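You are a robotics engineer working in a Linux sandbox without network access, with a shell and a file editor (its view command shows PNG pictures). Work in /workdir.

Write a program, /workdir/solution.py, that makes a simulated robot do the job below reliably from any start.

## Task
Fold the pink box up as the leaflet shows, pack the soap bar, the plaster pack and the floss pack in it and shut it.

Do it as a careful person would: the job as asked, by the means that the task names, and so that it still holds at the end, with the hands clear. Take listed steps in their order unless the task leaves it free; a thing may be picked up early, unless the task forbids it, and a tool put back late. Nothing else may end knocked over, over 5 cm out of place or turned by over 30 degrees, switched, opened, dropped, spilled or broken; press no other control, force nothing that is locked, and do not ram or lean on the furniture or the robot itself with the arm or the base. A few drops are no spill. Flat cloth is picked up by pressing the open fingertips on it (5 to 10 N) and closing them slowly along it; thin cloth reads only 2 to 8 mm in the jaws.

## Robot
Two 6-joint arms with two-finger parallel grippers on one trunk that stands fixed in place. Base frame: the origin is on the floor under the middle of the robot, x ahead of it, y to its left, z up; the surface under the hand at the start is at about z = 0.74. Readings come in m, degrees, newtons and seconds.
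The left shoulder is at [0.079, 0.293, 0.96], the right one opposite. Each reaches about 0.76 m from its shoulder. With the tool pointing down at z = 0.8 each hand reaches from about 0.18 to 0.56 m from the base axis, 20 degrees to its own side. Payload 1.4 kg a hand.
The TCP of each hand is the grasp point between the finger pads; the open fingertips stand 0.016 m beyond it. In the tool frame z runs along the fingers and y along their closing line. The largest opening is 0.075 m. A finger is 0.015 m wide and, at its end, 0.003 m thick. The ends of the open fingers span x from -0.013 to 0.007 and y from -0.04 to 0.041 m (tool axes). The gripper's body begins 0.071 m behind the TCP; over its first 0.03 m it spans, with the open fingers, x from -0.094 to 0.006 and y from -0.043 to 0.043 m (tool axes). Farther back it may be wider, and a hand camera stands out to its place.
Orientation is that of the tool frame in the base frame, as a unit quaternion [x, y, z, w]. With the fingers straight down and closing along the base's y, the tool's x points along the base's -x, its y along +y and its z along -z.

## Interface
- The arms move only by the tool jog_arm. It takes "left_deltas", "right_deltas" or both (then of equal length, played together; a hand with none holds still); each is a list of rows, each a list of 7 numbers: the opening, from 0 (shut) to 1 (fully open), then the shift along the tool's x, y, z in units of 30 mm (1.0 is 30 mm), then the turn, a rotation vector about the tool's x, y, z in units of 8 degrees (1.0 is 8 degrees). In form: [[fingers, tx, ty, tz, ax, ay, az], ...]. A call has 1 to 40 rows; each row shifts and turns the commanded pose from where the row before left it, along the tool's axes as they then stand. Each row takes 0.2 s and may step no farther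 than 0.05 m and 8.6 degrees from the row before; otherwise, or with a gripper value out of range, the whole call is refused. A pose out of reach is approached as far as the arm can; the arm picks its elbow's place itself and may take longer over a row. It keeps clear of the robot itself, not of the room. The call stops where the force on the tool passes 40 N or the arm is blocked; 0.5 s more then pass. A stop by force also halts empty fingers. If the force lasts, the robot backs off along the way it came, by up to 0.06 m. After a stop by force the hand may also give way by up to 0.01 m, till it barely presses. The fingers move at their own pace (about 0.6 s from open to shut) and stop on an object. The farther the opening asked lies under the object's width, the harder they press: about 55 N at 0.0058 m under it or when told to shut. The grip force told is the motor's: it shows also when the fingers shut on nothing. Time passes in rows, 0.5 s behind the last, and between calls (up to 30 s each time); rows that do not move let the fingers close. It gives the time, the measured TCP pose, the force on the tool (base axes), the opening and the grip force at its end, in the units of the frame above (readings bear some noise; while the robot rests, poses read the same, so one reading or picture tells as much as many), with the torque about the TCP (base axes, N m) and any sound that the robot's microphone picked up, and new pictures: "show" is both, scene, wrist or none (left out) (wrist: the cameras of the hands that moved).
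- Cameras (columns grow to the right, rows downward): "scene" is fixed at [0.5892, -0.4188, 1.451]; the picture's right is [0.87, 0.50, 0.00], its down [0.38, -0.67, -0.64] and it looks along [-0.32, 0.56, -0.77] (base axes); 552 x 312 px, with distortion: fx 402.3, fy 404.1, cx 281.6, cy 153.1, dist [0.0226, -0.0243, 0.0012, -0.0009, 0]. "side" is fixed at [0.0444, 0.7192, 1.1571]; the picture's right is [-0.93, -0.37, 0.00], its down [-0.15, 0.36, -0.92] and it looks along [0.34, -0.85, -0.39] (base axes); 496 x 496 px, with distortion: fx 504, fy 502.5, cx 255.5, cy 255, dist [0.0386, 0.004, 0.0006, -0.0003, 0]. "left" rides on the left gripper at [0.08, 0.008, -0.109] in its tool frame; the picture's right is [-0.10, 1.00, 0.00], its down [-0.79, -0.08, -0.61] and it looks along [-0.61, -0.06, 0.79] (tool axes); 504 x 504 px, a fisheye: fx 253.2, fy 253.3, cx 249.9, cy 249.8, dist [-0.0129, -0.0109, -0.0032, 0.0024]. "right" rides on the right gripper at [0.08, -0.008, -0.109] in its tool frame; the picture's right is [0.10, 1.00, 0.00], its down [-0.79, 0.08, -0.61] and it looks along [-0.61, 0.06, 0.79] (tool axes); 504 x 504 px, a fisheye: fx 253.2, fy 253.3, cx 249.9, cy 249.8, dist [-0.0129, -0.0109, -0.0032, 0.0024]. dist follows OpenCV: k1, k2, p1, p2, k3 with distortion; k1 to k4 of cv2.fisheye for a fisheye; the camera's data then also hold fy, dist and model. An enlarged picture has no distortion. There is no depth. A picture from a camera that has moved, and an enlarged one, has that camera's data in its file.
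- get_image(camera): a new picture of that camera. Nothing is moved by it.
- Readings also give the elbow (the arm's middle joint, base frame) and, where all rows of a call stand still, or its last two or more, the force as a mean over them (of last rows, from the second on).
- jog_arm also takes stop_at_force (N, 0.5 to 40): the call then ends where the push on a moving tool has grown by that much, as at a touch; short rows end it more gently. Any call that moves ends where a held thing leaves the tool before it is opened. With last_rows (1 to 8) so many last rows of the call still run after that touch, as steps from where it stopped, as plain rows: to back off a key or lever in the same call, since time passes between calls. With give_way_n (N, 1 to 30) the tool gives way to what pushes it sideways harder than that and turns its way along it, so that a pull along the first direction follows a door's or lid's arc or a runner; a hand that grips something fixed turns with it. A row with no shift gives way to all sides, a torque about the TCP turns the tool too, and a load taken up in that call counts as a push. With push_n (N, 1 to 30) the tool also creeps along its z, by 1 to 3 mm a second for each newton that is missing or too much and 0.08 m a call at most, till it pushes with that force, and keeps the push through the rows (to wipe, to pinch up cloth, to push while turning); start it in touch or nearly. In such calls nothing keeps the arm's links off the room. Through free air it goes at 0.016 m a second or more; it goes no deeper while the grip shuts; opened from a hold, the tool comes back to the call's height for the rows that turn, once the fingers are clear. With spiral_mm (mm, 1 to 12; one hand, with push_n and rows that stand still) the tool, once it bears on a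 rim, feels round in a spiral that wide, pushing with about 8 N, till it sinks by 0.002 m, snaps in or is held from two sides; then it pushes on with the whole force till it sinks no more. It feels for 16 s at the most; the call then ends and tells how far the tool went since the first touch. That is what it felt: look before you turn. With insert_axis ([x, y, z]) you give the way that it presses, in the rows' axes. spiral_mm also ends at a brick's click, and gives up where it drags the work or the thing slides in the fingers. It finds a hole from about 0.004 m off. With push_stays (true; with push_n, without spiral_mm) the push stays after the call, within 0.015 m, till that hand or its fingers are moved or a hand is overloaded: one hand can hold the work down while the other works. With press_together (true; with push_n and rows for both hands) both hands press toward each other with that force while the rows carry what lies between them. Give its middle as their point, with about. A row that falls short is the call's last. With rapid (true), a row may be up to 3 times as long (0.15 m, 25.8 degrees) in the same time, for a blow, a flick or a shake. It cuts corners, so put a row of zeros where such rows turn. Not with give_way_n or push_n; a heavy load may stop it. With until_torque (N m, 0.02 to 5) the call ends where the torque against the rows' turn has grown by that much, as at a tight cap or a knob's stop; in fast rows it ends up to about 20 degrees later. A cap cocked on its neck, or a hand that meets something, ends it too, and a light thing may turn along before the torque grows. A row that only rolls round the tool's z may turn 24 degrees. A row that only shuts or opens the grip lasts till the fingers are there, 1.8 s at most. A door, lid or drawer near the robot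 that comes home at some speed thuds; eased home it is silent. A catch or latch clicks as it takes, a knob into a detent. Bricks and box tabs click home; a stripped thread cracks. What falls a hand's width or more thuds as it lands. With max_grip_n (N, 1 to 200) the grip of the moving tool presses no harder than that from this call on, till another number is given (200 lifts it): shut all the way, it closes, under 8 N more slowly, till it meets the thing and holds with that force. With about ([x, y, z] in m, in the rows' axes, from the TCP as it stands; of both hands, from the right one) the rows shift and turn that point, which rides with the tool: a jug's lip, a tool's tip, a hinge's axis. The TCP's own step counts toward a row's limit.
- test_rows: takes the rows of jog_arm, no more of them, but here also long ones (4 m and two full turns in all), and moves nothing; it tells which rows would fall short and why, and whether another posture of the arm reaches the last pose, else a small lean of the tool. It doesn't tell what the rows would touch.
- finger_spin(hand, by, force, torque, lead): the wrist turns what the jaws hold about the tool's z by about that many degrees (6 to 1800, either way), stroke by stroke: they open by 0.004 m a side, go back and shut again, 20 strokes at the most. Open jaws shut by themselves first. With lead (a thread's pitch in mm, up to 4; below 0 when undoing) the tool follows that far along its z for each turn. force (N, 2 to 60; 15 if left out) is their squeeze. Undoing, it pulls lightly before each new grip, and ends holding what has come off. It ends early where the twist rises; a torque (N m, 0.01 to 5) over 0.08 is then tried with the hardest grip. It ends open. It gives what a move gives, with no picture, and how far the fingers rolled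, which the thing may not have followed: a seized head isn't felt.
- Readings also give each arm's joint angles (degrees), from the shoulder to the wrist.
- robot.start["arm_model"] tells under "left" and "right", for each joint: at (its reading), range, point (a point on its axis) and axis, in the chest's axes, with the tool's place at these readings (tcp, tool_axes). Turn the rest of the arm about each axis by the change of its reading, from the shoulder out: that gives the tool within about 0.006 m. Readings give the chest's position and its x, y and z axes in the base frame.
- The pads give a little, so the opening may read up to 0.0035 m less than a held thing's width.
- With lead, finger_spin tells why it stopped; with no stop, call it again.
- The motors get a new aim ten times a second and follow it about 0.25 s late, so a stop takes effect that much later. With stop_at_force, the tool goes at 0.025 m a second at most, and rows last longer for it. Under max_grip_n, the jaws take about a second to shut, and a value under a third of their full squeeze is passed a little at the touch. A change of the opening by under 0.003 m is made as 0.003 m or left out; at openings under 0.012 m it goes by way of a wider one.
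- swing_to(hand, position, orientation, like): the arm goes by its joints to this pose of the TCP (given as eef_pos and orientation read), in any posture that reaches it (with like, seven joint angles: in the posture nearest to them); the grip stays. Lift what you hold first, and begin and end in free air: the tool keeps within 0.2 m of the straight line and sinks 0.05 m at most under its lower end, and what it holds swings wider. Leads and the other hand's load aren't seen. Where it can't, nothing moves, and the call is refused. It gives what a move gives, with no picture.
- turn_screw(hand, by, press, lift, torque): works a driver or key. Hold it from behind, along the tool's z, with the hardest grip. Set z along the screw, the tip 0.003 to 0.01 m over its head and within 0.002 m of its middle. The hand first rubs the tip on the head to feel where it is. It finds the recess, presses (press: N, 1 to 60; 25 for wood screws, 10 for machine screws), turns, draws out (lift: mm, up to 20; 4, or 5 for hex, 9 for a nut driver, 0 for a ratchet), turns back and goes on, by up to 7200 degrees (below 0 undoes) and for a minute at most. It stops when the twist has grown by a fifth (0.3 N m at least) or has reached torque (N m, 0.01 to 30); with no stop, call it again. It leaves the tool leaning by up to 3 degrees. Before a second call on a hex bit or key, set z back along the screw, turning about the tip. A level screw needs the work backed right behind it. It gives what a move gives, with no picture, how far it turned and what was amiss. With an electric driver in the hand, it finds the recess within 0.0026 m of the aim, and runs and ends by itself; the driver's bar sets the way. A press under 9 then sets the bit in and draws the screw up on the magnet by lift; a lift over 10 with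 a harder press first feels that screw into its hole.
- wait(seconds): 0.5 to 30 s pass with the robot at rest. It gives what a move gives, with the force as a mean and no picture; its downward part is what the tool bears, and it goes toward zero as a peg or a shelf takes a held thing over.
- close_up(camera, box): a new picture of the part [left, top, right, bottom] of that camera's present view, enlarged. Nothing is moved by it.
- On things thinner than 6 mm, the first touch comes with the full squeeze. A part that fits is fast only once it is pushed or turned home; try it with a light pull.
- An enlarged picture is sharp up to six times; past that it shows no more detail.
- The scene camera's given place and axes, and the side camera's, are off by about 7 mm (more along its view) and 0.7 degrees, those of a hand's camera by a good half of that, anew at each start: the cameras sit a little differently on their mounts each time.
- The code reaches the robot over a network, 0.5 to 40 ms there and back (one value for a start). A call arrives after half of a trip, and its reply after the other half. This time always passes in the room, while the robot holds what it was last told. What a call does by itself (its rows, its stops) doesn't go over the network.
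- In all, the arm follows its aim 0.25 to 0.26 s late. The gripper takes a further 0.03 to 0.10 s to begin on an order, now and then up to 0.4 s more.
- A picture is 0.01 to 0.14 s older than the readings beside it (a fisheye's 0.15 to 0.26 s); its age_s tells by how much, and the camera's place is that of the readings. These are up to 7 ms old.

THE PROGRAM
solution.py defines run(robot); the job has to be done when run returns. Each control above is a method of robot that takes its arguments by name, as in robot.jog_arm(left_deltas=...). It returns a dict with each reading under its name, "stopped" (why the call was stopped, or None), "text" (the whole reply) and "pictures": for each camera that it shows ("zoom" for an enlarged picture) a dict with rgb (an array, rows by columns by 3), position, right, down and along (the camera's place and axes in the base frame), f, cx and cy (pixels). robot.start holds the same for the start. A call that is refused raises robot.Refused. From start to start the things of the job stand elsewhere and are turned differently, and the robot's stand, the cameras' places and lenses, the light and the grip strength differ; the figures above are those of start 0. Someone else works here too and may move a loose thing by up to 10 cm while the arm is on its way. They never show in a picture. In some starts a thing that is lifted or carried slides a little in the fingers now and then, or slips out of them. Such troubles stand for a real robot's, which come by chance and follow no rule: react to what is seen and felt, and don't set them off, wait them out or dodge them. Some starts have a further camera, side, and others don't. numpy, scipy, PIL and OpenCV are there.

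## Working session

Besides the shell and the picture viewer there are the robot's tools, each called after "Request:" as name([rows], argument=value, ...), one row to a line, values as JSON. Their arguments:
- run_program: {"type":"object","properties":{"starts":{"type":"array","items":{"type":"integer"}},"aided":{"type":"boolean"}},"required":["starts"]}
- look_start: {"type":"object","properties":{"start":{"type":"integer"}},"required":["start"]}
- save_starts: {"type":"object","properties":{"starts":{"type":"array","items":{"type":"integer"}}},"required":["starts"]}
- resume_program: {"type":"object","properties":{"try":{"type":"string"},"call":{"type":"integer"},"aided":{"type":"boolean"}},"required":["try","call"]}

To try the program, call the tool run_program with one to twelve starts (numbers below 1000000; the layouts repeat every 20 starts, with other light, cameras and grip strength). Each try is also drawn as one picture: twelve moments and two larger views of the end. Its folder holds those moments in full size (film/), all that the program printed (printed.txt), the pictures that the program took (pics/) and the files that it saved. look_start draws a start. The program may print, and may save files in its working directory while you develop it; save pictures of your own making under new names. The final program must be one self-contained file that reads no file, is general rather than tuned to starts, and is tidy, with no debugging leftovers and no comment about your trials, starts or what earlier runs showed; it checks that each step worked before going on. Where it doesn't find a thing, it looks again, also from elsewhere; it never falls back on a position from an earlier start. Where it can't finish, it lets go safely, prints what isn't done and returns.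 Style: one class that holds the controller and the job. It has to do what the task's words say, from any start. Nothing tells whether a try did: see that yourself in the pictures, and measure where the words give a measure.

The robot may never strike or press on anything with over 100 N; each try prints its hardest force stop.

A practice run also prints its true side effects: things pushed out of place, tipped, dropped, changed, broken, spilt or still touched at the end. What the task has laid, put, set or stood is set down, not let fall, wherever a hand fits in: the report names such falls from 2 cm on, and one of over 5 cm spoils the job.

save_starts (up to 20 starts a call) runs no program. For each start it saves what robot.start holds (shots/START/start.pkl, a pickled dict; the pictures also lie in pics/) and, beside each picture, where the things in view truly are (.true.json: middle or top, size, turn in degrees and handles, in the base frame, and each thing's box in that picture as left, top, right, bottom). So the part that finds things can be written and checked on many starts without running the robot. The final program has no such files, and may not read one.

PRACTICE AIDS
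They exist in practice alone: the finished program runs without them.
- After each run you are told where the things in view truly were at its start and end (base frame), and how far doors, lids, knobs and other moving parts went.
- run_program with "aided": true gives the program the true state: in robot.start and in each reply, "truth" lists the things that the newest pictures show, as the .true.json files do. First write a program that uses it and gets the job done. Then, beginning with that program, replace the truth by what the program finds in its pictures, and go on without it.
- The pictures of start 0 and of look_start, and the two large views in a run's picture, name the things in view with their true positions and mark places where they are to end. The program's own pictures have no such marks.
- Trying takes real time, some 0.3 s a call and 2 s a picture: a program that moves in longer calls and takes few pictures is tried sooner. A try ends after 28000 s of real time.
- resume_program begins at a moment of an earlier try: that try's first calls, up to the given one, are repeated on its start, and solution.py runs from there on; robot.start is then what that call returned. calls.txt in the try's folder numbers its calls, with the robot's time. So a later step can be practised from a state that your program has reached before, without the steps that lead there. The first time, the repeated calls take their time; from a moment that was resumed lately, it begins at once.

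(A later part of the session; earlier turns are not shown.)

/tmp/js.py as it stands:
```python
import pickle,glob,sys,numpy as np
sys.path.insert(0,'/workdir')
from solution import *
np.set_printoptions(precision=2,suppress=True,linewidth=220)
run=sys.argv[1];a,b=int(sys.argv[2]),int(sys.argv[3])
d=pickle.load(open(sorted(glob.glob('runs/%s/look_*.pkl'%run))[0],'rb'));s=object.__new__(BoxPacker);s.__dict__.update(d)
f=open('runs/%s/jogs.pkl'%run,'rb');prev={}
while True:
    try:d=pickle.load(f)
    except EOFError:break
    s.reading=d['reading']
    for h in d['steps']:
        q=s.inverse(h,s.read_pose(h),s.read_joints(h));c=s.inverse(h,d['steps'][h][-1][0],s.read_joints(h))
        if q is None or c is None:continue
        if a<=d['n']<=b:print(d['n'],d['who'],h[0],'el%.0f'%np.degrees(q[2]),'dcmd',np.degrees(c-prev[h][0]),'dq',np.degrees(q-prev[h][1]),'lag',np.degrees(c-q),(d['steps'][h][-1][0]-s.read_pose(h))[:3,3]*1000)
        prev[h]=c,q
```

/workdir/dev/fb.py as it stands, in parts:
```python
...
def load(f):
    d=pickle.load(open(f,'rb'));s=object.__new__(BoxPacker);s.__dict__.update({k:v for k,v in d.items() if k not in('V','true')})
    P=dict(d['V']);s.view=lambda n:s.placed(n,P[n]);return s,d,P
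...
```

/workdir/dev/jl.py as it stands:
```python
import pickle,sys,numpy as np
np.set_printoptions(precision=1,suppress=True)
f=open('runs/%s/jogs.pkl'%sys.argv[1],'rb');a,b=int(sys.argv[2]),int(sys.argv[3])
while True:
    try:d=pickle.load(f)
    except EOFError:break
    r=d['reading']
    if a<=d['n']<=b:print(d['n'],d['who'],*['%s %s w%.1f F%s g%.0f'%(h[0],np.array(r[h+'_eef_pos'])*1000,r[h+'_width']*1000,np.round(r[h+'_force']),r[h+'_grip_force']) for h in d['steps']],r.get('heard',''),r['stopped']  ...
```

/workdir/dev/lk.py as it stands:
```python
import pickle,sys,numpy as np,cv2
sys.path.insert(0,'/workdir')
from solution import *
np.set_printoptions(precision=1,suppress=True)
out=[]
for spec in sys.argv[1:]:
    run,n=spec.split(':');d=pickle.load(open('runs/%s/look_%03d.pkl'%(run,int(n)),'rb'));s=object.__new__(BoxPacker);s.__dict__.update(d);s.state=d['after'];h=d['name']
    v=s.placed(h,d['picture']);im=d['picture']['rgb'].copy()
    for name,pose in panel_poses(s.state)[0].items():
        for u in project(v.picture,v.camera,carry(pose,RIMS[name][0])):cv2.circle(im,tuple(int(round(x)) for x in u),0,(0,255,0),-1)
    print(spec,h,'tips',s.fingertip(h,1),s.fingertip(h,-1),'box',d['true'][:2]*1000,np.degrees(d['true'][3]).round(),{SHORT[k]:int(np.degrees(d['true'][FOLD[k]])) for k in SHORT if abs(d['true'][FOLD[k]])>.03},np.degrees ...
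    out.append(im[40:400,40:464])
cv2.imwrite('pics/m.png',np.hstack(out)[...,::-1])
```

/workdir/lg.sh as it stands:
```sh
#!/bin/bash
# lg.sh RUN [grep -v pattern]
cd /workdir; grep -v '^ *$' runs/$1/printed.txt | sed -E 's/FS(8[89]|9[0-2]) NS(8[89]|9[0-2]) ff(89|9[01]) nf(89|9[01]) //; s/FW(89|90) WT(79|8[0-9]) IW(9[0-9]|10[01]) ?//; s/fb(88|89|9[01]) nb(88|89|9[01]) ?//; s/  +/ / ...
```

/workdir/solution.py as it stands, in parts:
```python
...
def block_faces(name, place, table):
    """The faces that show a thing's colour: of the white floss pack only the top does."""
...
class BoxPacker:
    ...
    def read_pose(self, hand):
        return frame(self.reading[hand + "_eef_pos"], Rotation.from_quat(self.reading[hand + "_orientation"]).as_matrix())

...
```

```bash
cd /workdir && python3 dev/jl.py 077_start74 680 692; W=220 ./lg.sh 077_start74 | awk '/CKPT lid/{p=1} p' | head -32; python3 dev/jl.py 077_start78 720 732; W=220 ./lg.sh 077_start78 | awk '/CKPT lid/{p=1} p' | head -20
```

```text
680 raise_back l [342.6  65.7 801.3] w27.3 F[-0.  3. -1.] g0  
681 raise_back l [344.   61.8 802.6] w27.3 F[0. 3. 1.] g0  
683 raise_back l [342.8 303.6 818.1] w27.3 F[-1. -1.  0.] g0  
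684 raise_back r [341.3 -29.5 830.3] w0.0 F[ 0. -1. -1.] g37  
687 park r [ 300.  -359.   979.4] w0.0 F[-0. -0.  1.] g38  
688 go_over l [501.3  20.4 829.3] w74.7 F[-4.  2. -0.] g0  
691 let_go l [500.9  20.8 828.8] w74.7 F[-2.  1.  0.] g0  
692 jaws l [501.5  20.9 829.9] w74.7 F[-1.  1. -1.] g0  
999.6 #643 CKPT lid: box(349 -70 -8.0 t0) fb92 nb92 fw92 nw92 FL59
 shift to [340. -40. 0.]
 look #647 right grip_wall: m[4] err[-4.8 -4.1 0. ] -0.6 hand[0. 0.6 0. ]
 look #657 right make_room: m[4] err[-4.7 -4.4 0. ] -0.8 hand[-0.5 -0.7 -0.7]
1017.6 #657 shifted: box(346 -37 0.0 t0) fb92 nb92 fw92 nw92 FL59
 look #661 right press_on: m[0] err[-5.2 -5. 0. ] -0.6 hand[-0.2 -0.4 0.4]
 look #666 left grip_wall: m[33] err[-5.5 -5.1 0. ] -0.4 hand[-1.3 -2.3 0.4]
 look #686 right raise_back: m[0] err[-6. -3.4 0. ] -0.5 FW+3 LID+2 hand[0. -0. 0.]
1080.1 #686 CKPT back: box(347 -36 0.0 t0) fb92 nb92 BW41 fw92 nw92 FL59
 look #690 left grasp: m[239, 188] err[98. 80.6 0. ] 74.5 FW+3 BW+11 LID+4 hand[0. 0. 0.]
1090.5 #690 MISHAP Failed ['pack', 'pack_good', 'grasp', 'sight', 'sight', 'look', 'look']: box(279 -116 -33.0 t3) fb92 nb92 BW29 LID-2 fw92 nw91 FL60
Mishap: the box is not where it was.
Mishap: the box is not in sight.
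 find_box #722 err[7.2 -10.7 0. ] 2.9 FW+3 BW-17 LID+26 FL-15
 shift to [340. -40. 0.]
 look #725 right grip_wall: m[6] err[-5.8 -3.3 0. ] -0.3 FW+3 BW-15 LID+23 FL-12 hand[1.1 0.1 0.5]
 look #737 right make_room: m[3] err[-5.4 -4.4 0. ] 0.1 FW+3 BW-15 LID+21 FL-12 hand[-0.3 -0.1 -0.3]
1162.5 #737 shifted: box(348 -38 0.0 t0) fb92 nb92 BW30 LID-2 fw92 nw91 FL60
 shift to [340. -40. 0.]
 look #741 right grip_wall: m[3] err[-5.4 -4.5 0. ] 0.1 FW+3 BW-14 LID+20 FL-11 hand[-0. -0.3 -0.1]
 look #753 right make_room: m[3] err[-5.5 -5.1 0. ] -0.8 FW+3 BW-14 LID+19 FL-11 hand[-0.4 -0.5 -0.3]
1183.4 #753 shifted: box(347 -35 1.0 t0) fb92 nb92 BW31 LID-2 fw92 nw91 FL60
 look #757 left grasp: m[4] err[-5.2 -4.4 0. ] -0.7 FW+3 BW-13 LID+19 FL-11 hand[1.1 -1.5 1.7]
 sight #757 grasp True sc0.95 soap(491 10 69) true(496 18 750 -110 t0)
 look #767 left put_in: m[14] err[-5.3 -3.8 0. ] -0.8 FW+3 BW-8 LID+11 FL-7 hand[-1. 0.3 -1.3]
 look #774 left put_in: m[15] err[-4.6 -3.8 0. ] -0.8 FW+3 BW-6 LID+8 FL-4 hand[-0.8 -1.3 1.1]
 sight #774 put_in True sc0.94 soap(341 4 1) true(343 6 753 1 t0)
 look #778 right grasp: m[2] err[-4.4 -4.5 0. ] -0.8 FW+3 BW-6 LID+8 FL-4 hand[-0.1 2.1 0.9]
 sight #778 grasp True sc0.88 plas(497 -129 82) true(500 -128 749 -101 t0)
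 look #787 right put_in: m[18] err[-4.2 -4.2 0. ] -0.8 FW+3 BW-4 LID+6 FL-3 hand[-0. -1.4 0. ]
 look #794 right put_in: m[18] err[-4.1 -4.2 0. ] -0.7 FW+3 BW-4 LID+6 FL-3 hand[-0.1 -0.7 0.2]
 sight #794 put_in True sc0.92 plas(308 -73 0) true(310 -66 752 -180 t0)
720 raise_back l [365.1  71.1 809.9] w27.3 F[ 1.  2. -0.] g0  
721 raise_back l [365.7  66.6 811. ] w27.3 F[1. 3. 1.] g0  
723 raise_back l [372.1 308.4 824. ] w27.3 F[-2. -1.  0.] g0  
724 raise_back r [366.3 -25.5 833.6] w0.0 F[ 1. -0. -1.] g38  
727 park l [295.8 359.8 979.6] w27.3 F[-0. -0.  0.] g0  
728 go_over r [534.8   8.3 836.4] w75.1 F[-2. -2.  1.] g0  
731 let_go l [295.2 359.3 978.6] w27.3 F[1. 0. 0.] g0  
732 jaws l [295.1 359.2 978.6] w42.4 F[ 1. -1.  1.] g0  
1063.6 #669 CKPT lid: box(389 -88 0.0 t0) fb94 nb93 fw91 nw92 FL60
 shift to [360. -40. 0.]
 look #673 right grip_wall: m[3] err[-8. -2.1 0. ] -0.3 nb-4 fw+3 hand[0.1 0.7 0. ]
 look #683 right make_room: m[3] err[-8.3 -2.6 0. ] -1.2 nb-4 fw+3 hand[-0.1 0.1 -0.3]
1082.8 #683 shifted: box(372 -38 1.0 t0) fb94 nb93 fw91 nw92 FL60
 drag plaster pack to [519. 1. 84.]
 look #687 left bring_within_reach: m[5] err[-8.8 -2.2 0. ] -1.3 nb-4 fw+3 hand[0.1 -0.1 0.3]
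 sight #687 bring_within_reach True sc0.89 plas(549 1 84) true(556 4 749 -99 t0)
 look #696 left bring_within_reach: m[4] err[-9. -2.2 0. ] -1.4 nb-4 fw+3 hand[0.1 0.5 0.1]
 sight #696 bring_within_reach True sc0.89 plas(524 1 82) true(531 5 749 -99 t0)
 look #700 right press_on: m[0] err[-9. -3.4 0. ] -1.3 nb-4 fw+2 hand[0.1 0.4 0.8]
 look #705 left grip_wall: m[72, 72] err[-9.3 -3. 0. ] -1.2 nb-4 hand[-0.7 -1.6 0.2]
 look #726 right raise_back: m[0] err[-8.4 -2.3 0. ] -0.1 nb-4 FW+2 LID+2 hand[0.1 -0. -0. ]
1169.0 #726 CKPT back: box(372 -38 0.0 t0) fb94 nb93 BW41 fw91 nw92 FL60
 look #730 right grasp: m[255, 160] err[35.6 6.7 0. ] -0.1 nb-4 FW+2 LID+2 hand[0. 0. 0.]
1177.4 #730 MISHAP Failed ['pack', 'pack_good', 'grasp', 'sight', 'sight', 'look', 'look']: box(364 -39 0.0 t0) fb94 nb93 BW41 fw91 nw92 FL60
Mishap: the box is not where it was.
 find_box #746 err[-9.2 -1.8 0. ] -1.2 nb-4 FW+3 FL+4
 look #749 right grasp: m[61, 174] err[-2.5 1.5 0. ] -0.6 nb-4 FW+3 FL+4 hand[-2.3 -0.7 -0.1]
 sight #749 grasp False sc0.77 plas(545 31 80) true(531 5 749 -99 t0)
```

```bash
cd /workdir && W=200 ./lg.sh 077_start78 | awk '/find_box #746/{p=1} p' | head -12; python3 dev/lk.py 077_start78:730 077_start78:749 077_start60:811
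```

```text
 find_box #746 err[-9.2 -1.8 0. ] -1.2 nb-4 FW+3 FL+4
 look #749 right grasp: m[61, 174] err[-2.5 1.5 0. ] -0.6 nb-4 FW+3 FL+4 hand[-2.3 -0.7 -0.1]
 sight #749 grasp False sc0.77 plas(545 31 80) true(531 5 749 -99 t0)
 drag plaster pack to [499.8 30.9 80. ]
 look #753 left pack_good: m[5] err[-4.8 -0. 0. ] -0.8 nb-4 FW+3 FL+4 hand[2.2 1.6 1.2]
 sight #753 pack_good False sc0.92 plas(528 4 81) true(531 5 749 -99 t0)
 look #757 right grasp: m[9] err[-6.7 0.1 0. ] -1.1 nb-4 FW+3 FL+4 hand[1.6 0. -0.7]
 sight #757 grasp True sc0.89 plas(526 5 83) true(531 5 749 -99 t0)
 look #766 right put_in: m[15] err[-7.3 0. 0. ] -1.0 nb-4 FW+3 FL+3 hand[1. -0.7 -0.3]
 look #773 right put_in: m[15] err[-7.2 -1. 0. ] -1.0 nb-4 FW+2 FL+2 hand[0.1 0.1 0. ]
 sight #773 put_in True sc0.91 plas(326 -67 -0) true(332 -65 752 179 t0)
 look #776 right grasp: m[0] err[-7.4 -1.1 0. ] -1.0 nb-4 FW+2 FL+2 hand[1.1 0.6 0.7]
077_start78:730 right tips [89.7 40.5 79.2] [164.1  30.3  79.7] box [364. -39.] 0.0 {'FS': 90, 'NS': 88, 'ff': 89, 'nf': 89, 'fb': 94, 'nb': 93, 'FW': 89, 'WT': 79, 'IW': 99, 'BW': 40, 'fw': 90, 'nw': 91, 'FL': 59} [ 31.1  72.3  22.5  68.3  72.1 -49.8]
077_start78:749 right tips [124.8  44.6  79.4] [199.2  34.7  79.7] box [364. -39.] 0.0 {'FS': 90, 'NS': 88, 'ff': 89, 'nf': 89, 'fb': 94, 'nb': 93, 'FW': 89, 'WT': 79, 'IW': 99, 'BW': 40, 'fw': 90, 'nw': 91, 'FL': 59} [ 31.1  69.9  27.2  65.7  72.3 -49.7]
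077_start60:811 right tips [120.9  71.6  60.3] [194.   88.4  58.2] box [336. -43.] -2.0 {'FS': 91, 'NS': 88, 'ff': 89, 'nf': 89, 'fb': 93, 'nb': 91, 'FW': 89, 'WT': 82, 'IW': 96, 'BW': 41, 'fw': 91, 'nw': 91, 'FL': 59} [ 29.6  74.1  23.4  79.7  69.8 -67.8]
```

View /workdir/pics/m.png

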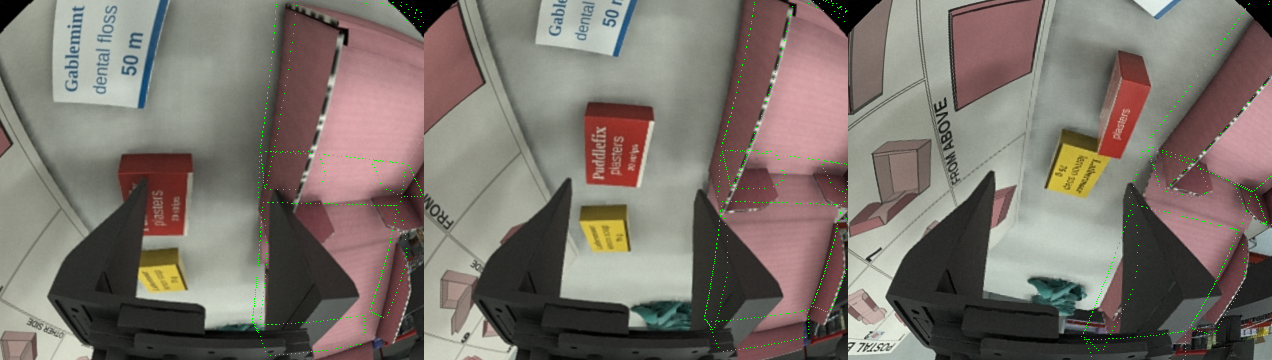

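```bash
cd /workdir && python3 - <<'E'
import pickle,glob,sys
sys.path.insert(0,'/workdir')
from solution import *
np.set_printoptions(precision=3,suppress=True,linewidth=220)
for r,n in (('78',730),('78',749),('78',757),('60',811),('60',830),('60',725)):
    d=pickle.load(open('runs/077_start%s/look_%d.pkl'%(r,n),'rb'));s=object.__new__(BoxPacker);s.__dict__.update(d);p=d['picture']
    print(n,p['age_s'],np.array(p['position']),(s.read_pose('right')@s.mount['right'])[:3,3],s.reading['right_eef_pos'],s.reading['right_joint angles'],s.reading['right_force'],s.reading['right_wrist_torque'],s.reading['time'])
E
grep -E '^ *(72[6-9]|73[0-2]|74[6-9]) ' runs/077_start78/calls.txt | cut -c1-200; python3 /tmp/js.py 077_start78 727 757
```

```text
730 0.222 [ 0.525 -0.11   0.906] [ 0.525 -0.11   0.906] [0.5335, 0.0078, 0.8396] [31.1, 72.3, 0.0, 22.4, 68.3, 72.2, -49.8] [-3.1, -1.7, 0.3] [-0.02, 0.0, 0.03] 1177.4
749 0.231 [ 0.524 -0.111  0.907] [ 0.523 -0.111  0.906] [0.5328, 0.0069, 0.8399] [31.1, 70.1, 0.0, 26.8, 65.9, 72.3, -49.7] [-3.7, -1.2, 0.0] [0.0, 0.0, 0.01] 1211.7
757 0.216 [ 0.524 -0.116  0.889] [ 0.524 -0.116  0.889] [0.5344, 0.0069, 0.8321] [29.7, 64.3, 0.0, 41.0, 55.1, 68.1, -49.2] [-1.8, -1.6, -0.7] [0.0, -0.02, -0.04] 1232.7
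811 0.213 [ 0.533 -0.135  0.889] [ 0.534 -0.136  0.889] [0.5025, -0.0263, 0.815] [29.7, 74.3, 0.0, 23.0, 79.9, 69.9, -67.7] [2.2, 2.7, -1.4] [-0.04, 0.01, -0.01] 1296.9
830 0.217 [ 0.534 -0.135  0.892] [ 0.535 -0.136  0.892] [0.5035, -0.0262, 0.8174] [29.6, 75.0, 0.0, 21.1, 81.0, 69.9, -68.0] [2.2, 0.8, -0.9] [-0.03, 0.02, 0.02] 1329.0
725 0.207 [ 0.524 -0.136  0.898] [ 0.524 -0.137  0.898] [0.5079, -0.0246, 0.8227] [29.7, 70.8, 0.0, 28.3, 74.7, 71.2, -60.6] [3.6, 1.0, 0.3] [0.0, 0.02, 0.0] 1148.0
726 1169.0 s get_image
727 1173.6 s jog_arm
728 1176.4 s jog_arm
729 1177.4 s wait
730 1177.4 s get_image
731 1178.6 s jog_arm
732 1179.5 s jog_arm
746 1206.7 s jog_arm
747 1210.7 s jog_arm
748 1211.7 s wait
749 1211.8 s get_image
727 park l el107 dcmd [ 17.66 -54.87   8.94   7.66  58.94 -11.99] dq [ 17.46 -55.15   9.24   7.89  58.95 -11.82] lag [-0.01  0.04 -0.08  0.11  0.41 -0.26] [-0.24  1.37  0.32]
728 go_over r el21 dcmd [ -3.9   45.85 -84.06  44.18  10.72   1.28] dq [ -3.91  48.24 -90.27  46.93  10.64   1.16] lag [-0.02 -2.86  6.64 -3.13  0.14  0.16] [-3.64 -2.86 -4.49]
731 let_go l el108 dcmd [ 0.03 -0.06  0.12 -0.12 -0.41  0.28] dq [ 0.1  -0.04  0.27 -0.16  0.07  0.35] lag [-0.08  0.01 -0.24  0.15 -0.07 -0.33] [0.5  0.39 0.95]
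732 jaws l el108 dcmd [ 0.  0. -0.  0.  0.  0.] dq [ 0.02 -0.03  0.02 -0.    0.    0.02] lag [-0.1   0.04 -0.26  0.15 -0.07 -0.35] [0.6  0.49 0.95]
733 let_go l el97 dcmd [ -0.68   0.42 -10.44  10.14   0.04  -0.43] dq [ -0.51   0.2  -10.15   9.91  -0.09  -0.5 ] lag [-0.28  0.27 -0.56  0.39  0.06 -0.28] [0.41 1.56 1.38]
734 let_go r el25 dcmd [ 0.06  2.42  0.87  3.32 -0.11 -0.19] dq [0.12 1.27 4.03 2.04 0.07 0.05] lag [-0.09 -1.71  3.48 -1.86 -0.04 -0.07] [-0.72 -1.28 -0.19]
735 jaws r el25 dcmd [ 0.   -0.    0.01 -0.    0.    0.  ] dq [-0.02 -0.21 -0.02 -0.24  0.04  0.05] lag [-0.06 -1.5   3.51 -1.62 -0.08 -0.12] [-2.32 -1.88 -2.29]
736 let_go r el41 dcmd [ -1.31 -13.29  15.82  -7.6   -0.21  -1.24] dq [ -1.3  -11.77  16.46  -6.8   -0.13  -1.27] lag [-0.07 -3.02  2.87 -2.42 -0.17 -0.09] [ 3.81  1.93 14.28]
737 park l el107 dcmd [  0.64  -0.36  10.33 -10.02   0.37   0.21] dq [ 0.01  0.38  9.49 -9.76  0.05 -0.25] lag [ 0.36 -0.47  0.28  0.12  0.37  0.18] [-1.76 -0.86  0.79]
738 park r el107 dcmd [-39.98 -64.91  64.17   9.51  11.94  -4.46] dq [-39.87 -67.25  66.32   7.14  11.59  -4.59] lag [-0.18 -0.68  0.72 -0.05  0.19  0.04] [-3.38 -0.77 -0.35]
739 go r el53 dcmd [ 32.66  41.87 -53.82   5.04   5.68  77.35] dq [ 32.44  41.71 -54.27   5.55   5.66  77.19] lag [ 0.04 -0.53  1.17 -0.56  0.21  0.19] [-1.37 -0.77 -1.32]
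740 go l el56 dcmd [ 30.24  40.41 -52.33   4.88   5.42  74.87] dq [ 30.83  39.31 -50.98   4.22   5.73  75.3 ] lag [-0.23  0.63 -1.07  0.78  0.06 -0.25] [1.19 1.78 0.13]
745 park l el108 dcmd [-30.34 -40.41  52.39  -4.9   -5.28 -74.94] dq [-30.39 -40.01  52.39  -5.18  -5.15 -74.86] lag [-0.18  0.23 -1.06  1.06 -0.07 -0.34] [0.14 0.77 3.76]
746 park r el108 dcmd [-32.63 -41.91  53.84  -5.08  -5.72 -77.37] dq [-32.   -42.14  54.53  -5.11  -5.27 -76.79] lag [-0.59 -0.3   0.48 -0.54 -0.24 -0.38] [-0.12 -2.03 -1.  ]
747 go_over r el25 dcmd [ 41.39  75.79 -80.86  -5.25 -11.59   5.91] dq [ 40.71  75.81 -82.24  -5.59 -11.7    5.52] lag [ 0.09 -0.32  1.86 -0.19 -0.13  0.01] [-5.28 -1.64 -6.4 ]
750 park r el107 dcmd [-41.4  -75.91  80.99   5.14  11.65  -5.9 ] dq [-40.9  -75.35  81.91   5.    11.37  -5.66] lag [-0.41 -0.88  0.94 -0.05  0.15 -0.24] [-4.4  -1.65 -0.52]
751 go_over l el45 dcmd [ 39.61  64.39 -60.94 -19.88  10.62  74.06] dq [ 39.37  65.24 -63.73 -18.28  10.39  73.82] lag [ 0.06 -0.61  1.73 -0.54  0.16 -0.09] [-3.55  1.89 -2.92]
754 park l el107 dcmd [-39.5  -64.36  60.9   19.93 -10.65 -73.99] dq [-39.28 -64.73  62.76  19.01 -10.36 -73.74] lag [-0.16 -0.23 -0.12  0.39 -0.12 -0.34] [-1.11  0.28  1.48]
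755 go_over r el41 dcmd [ 40.09  69.77 -68.08 -15.37 -15.49   6.62] dq [ 39.53  68.66 -66.41 -15.72 -15.6    6.16] lag [ 0.15  0.23 -0.73  0.3   0.25  0.22] [0.59 1.3  1.25]
```

```bash
cd /workdir && cat > /tmp/cf.py <<'E'
import pickle,glob,sys
sys.path.insert(0,'/workdir')
from solution import *
from scipy.optimize import least_squares
np.set_printoptions(precision=1,suppress=True,linewidth=220)
def rect(c,yaw,name):
    return block_faces(name,(*c,np.radians(yaw)),.74)[0]
d=pickle.load(open('runs/077_start78/look_730.pkl','rb'))
cv2.imwrite('pics/m.png',np.hstack([cv2.resize(pickle.load(open('runs/077_start78/look_%d.pkl'%n,'rb'))['picture']['rgb'],(756,756)) for n in (730,757)])[...,::-1])
E
python3 /tmp/cf.py; ls runs/077_start78/film; grep -E 'floss|plaster' runs/077_start78/printed.txt | tail -3; grep 'sight #' runs/077_start78/printed.txt | tail -5
```

```text
00_0s.png
01_51s.png
02_88s.png
03_144s.png
04_227s.png
05_322s.png
06_496s.png
07_644s.png
08_797s.png
09_986s.png
10_1153s.png
11_1383s.png
   drag plaster pack to [519.   1.  84.]
   drag plaster pack to [499.8  30.9  80. ]
   sight #773 put_in True sc0.91 plas(326 -67 -0) true(332 -65 752 179 t0)
   sight #776 grasp True sc0.83 flos(530 -108 -19) true(537 -106 749 -109 t0)
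   sight #794 put_in True sc0.75 flos(390 -70 -9) true(402 -68 752 -90 t0)
   sight #798 grasp True sc0.94 soap(549 129 -89) true(553 132 750 -90 t0)
   sight #815 put_in True sc0.93 soap(354 1 -1) true(359 2 753 -1 t0)
```

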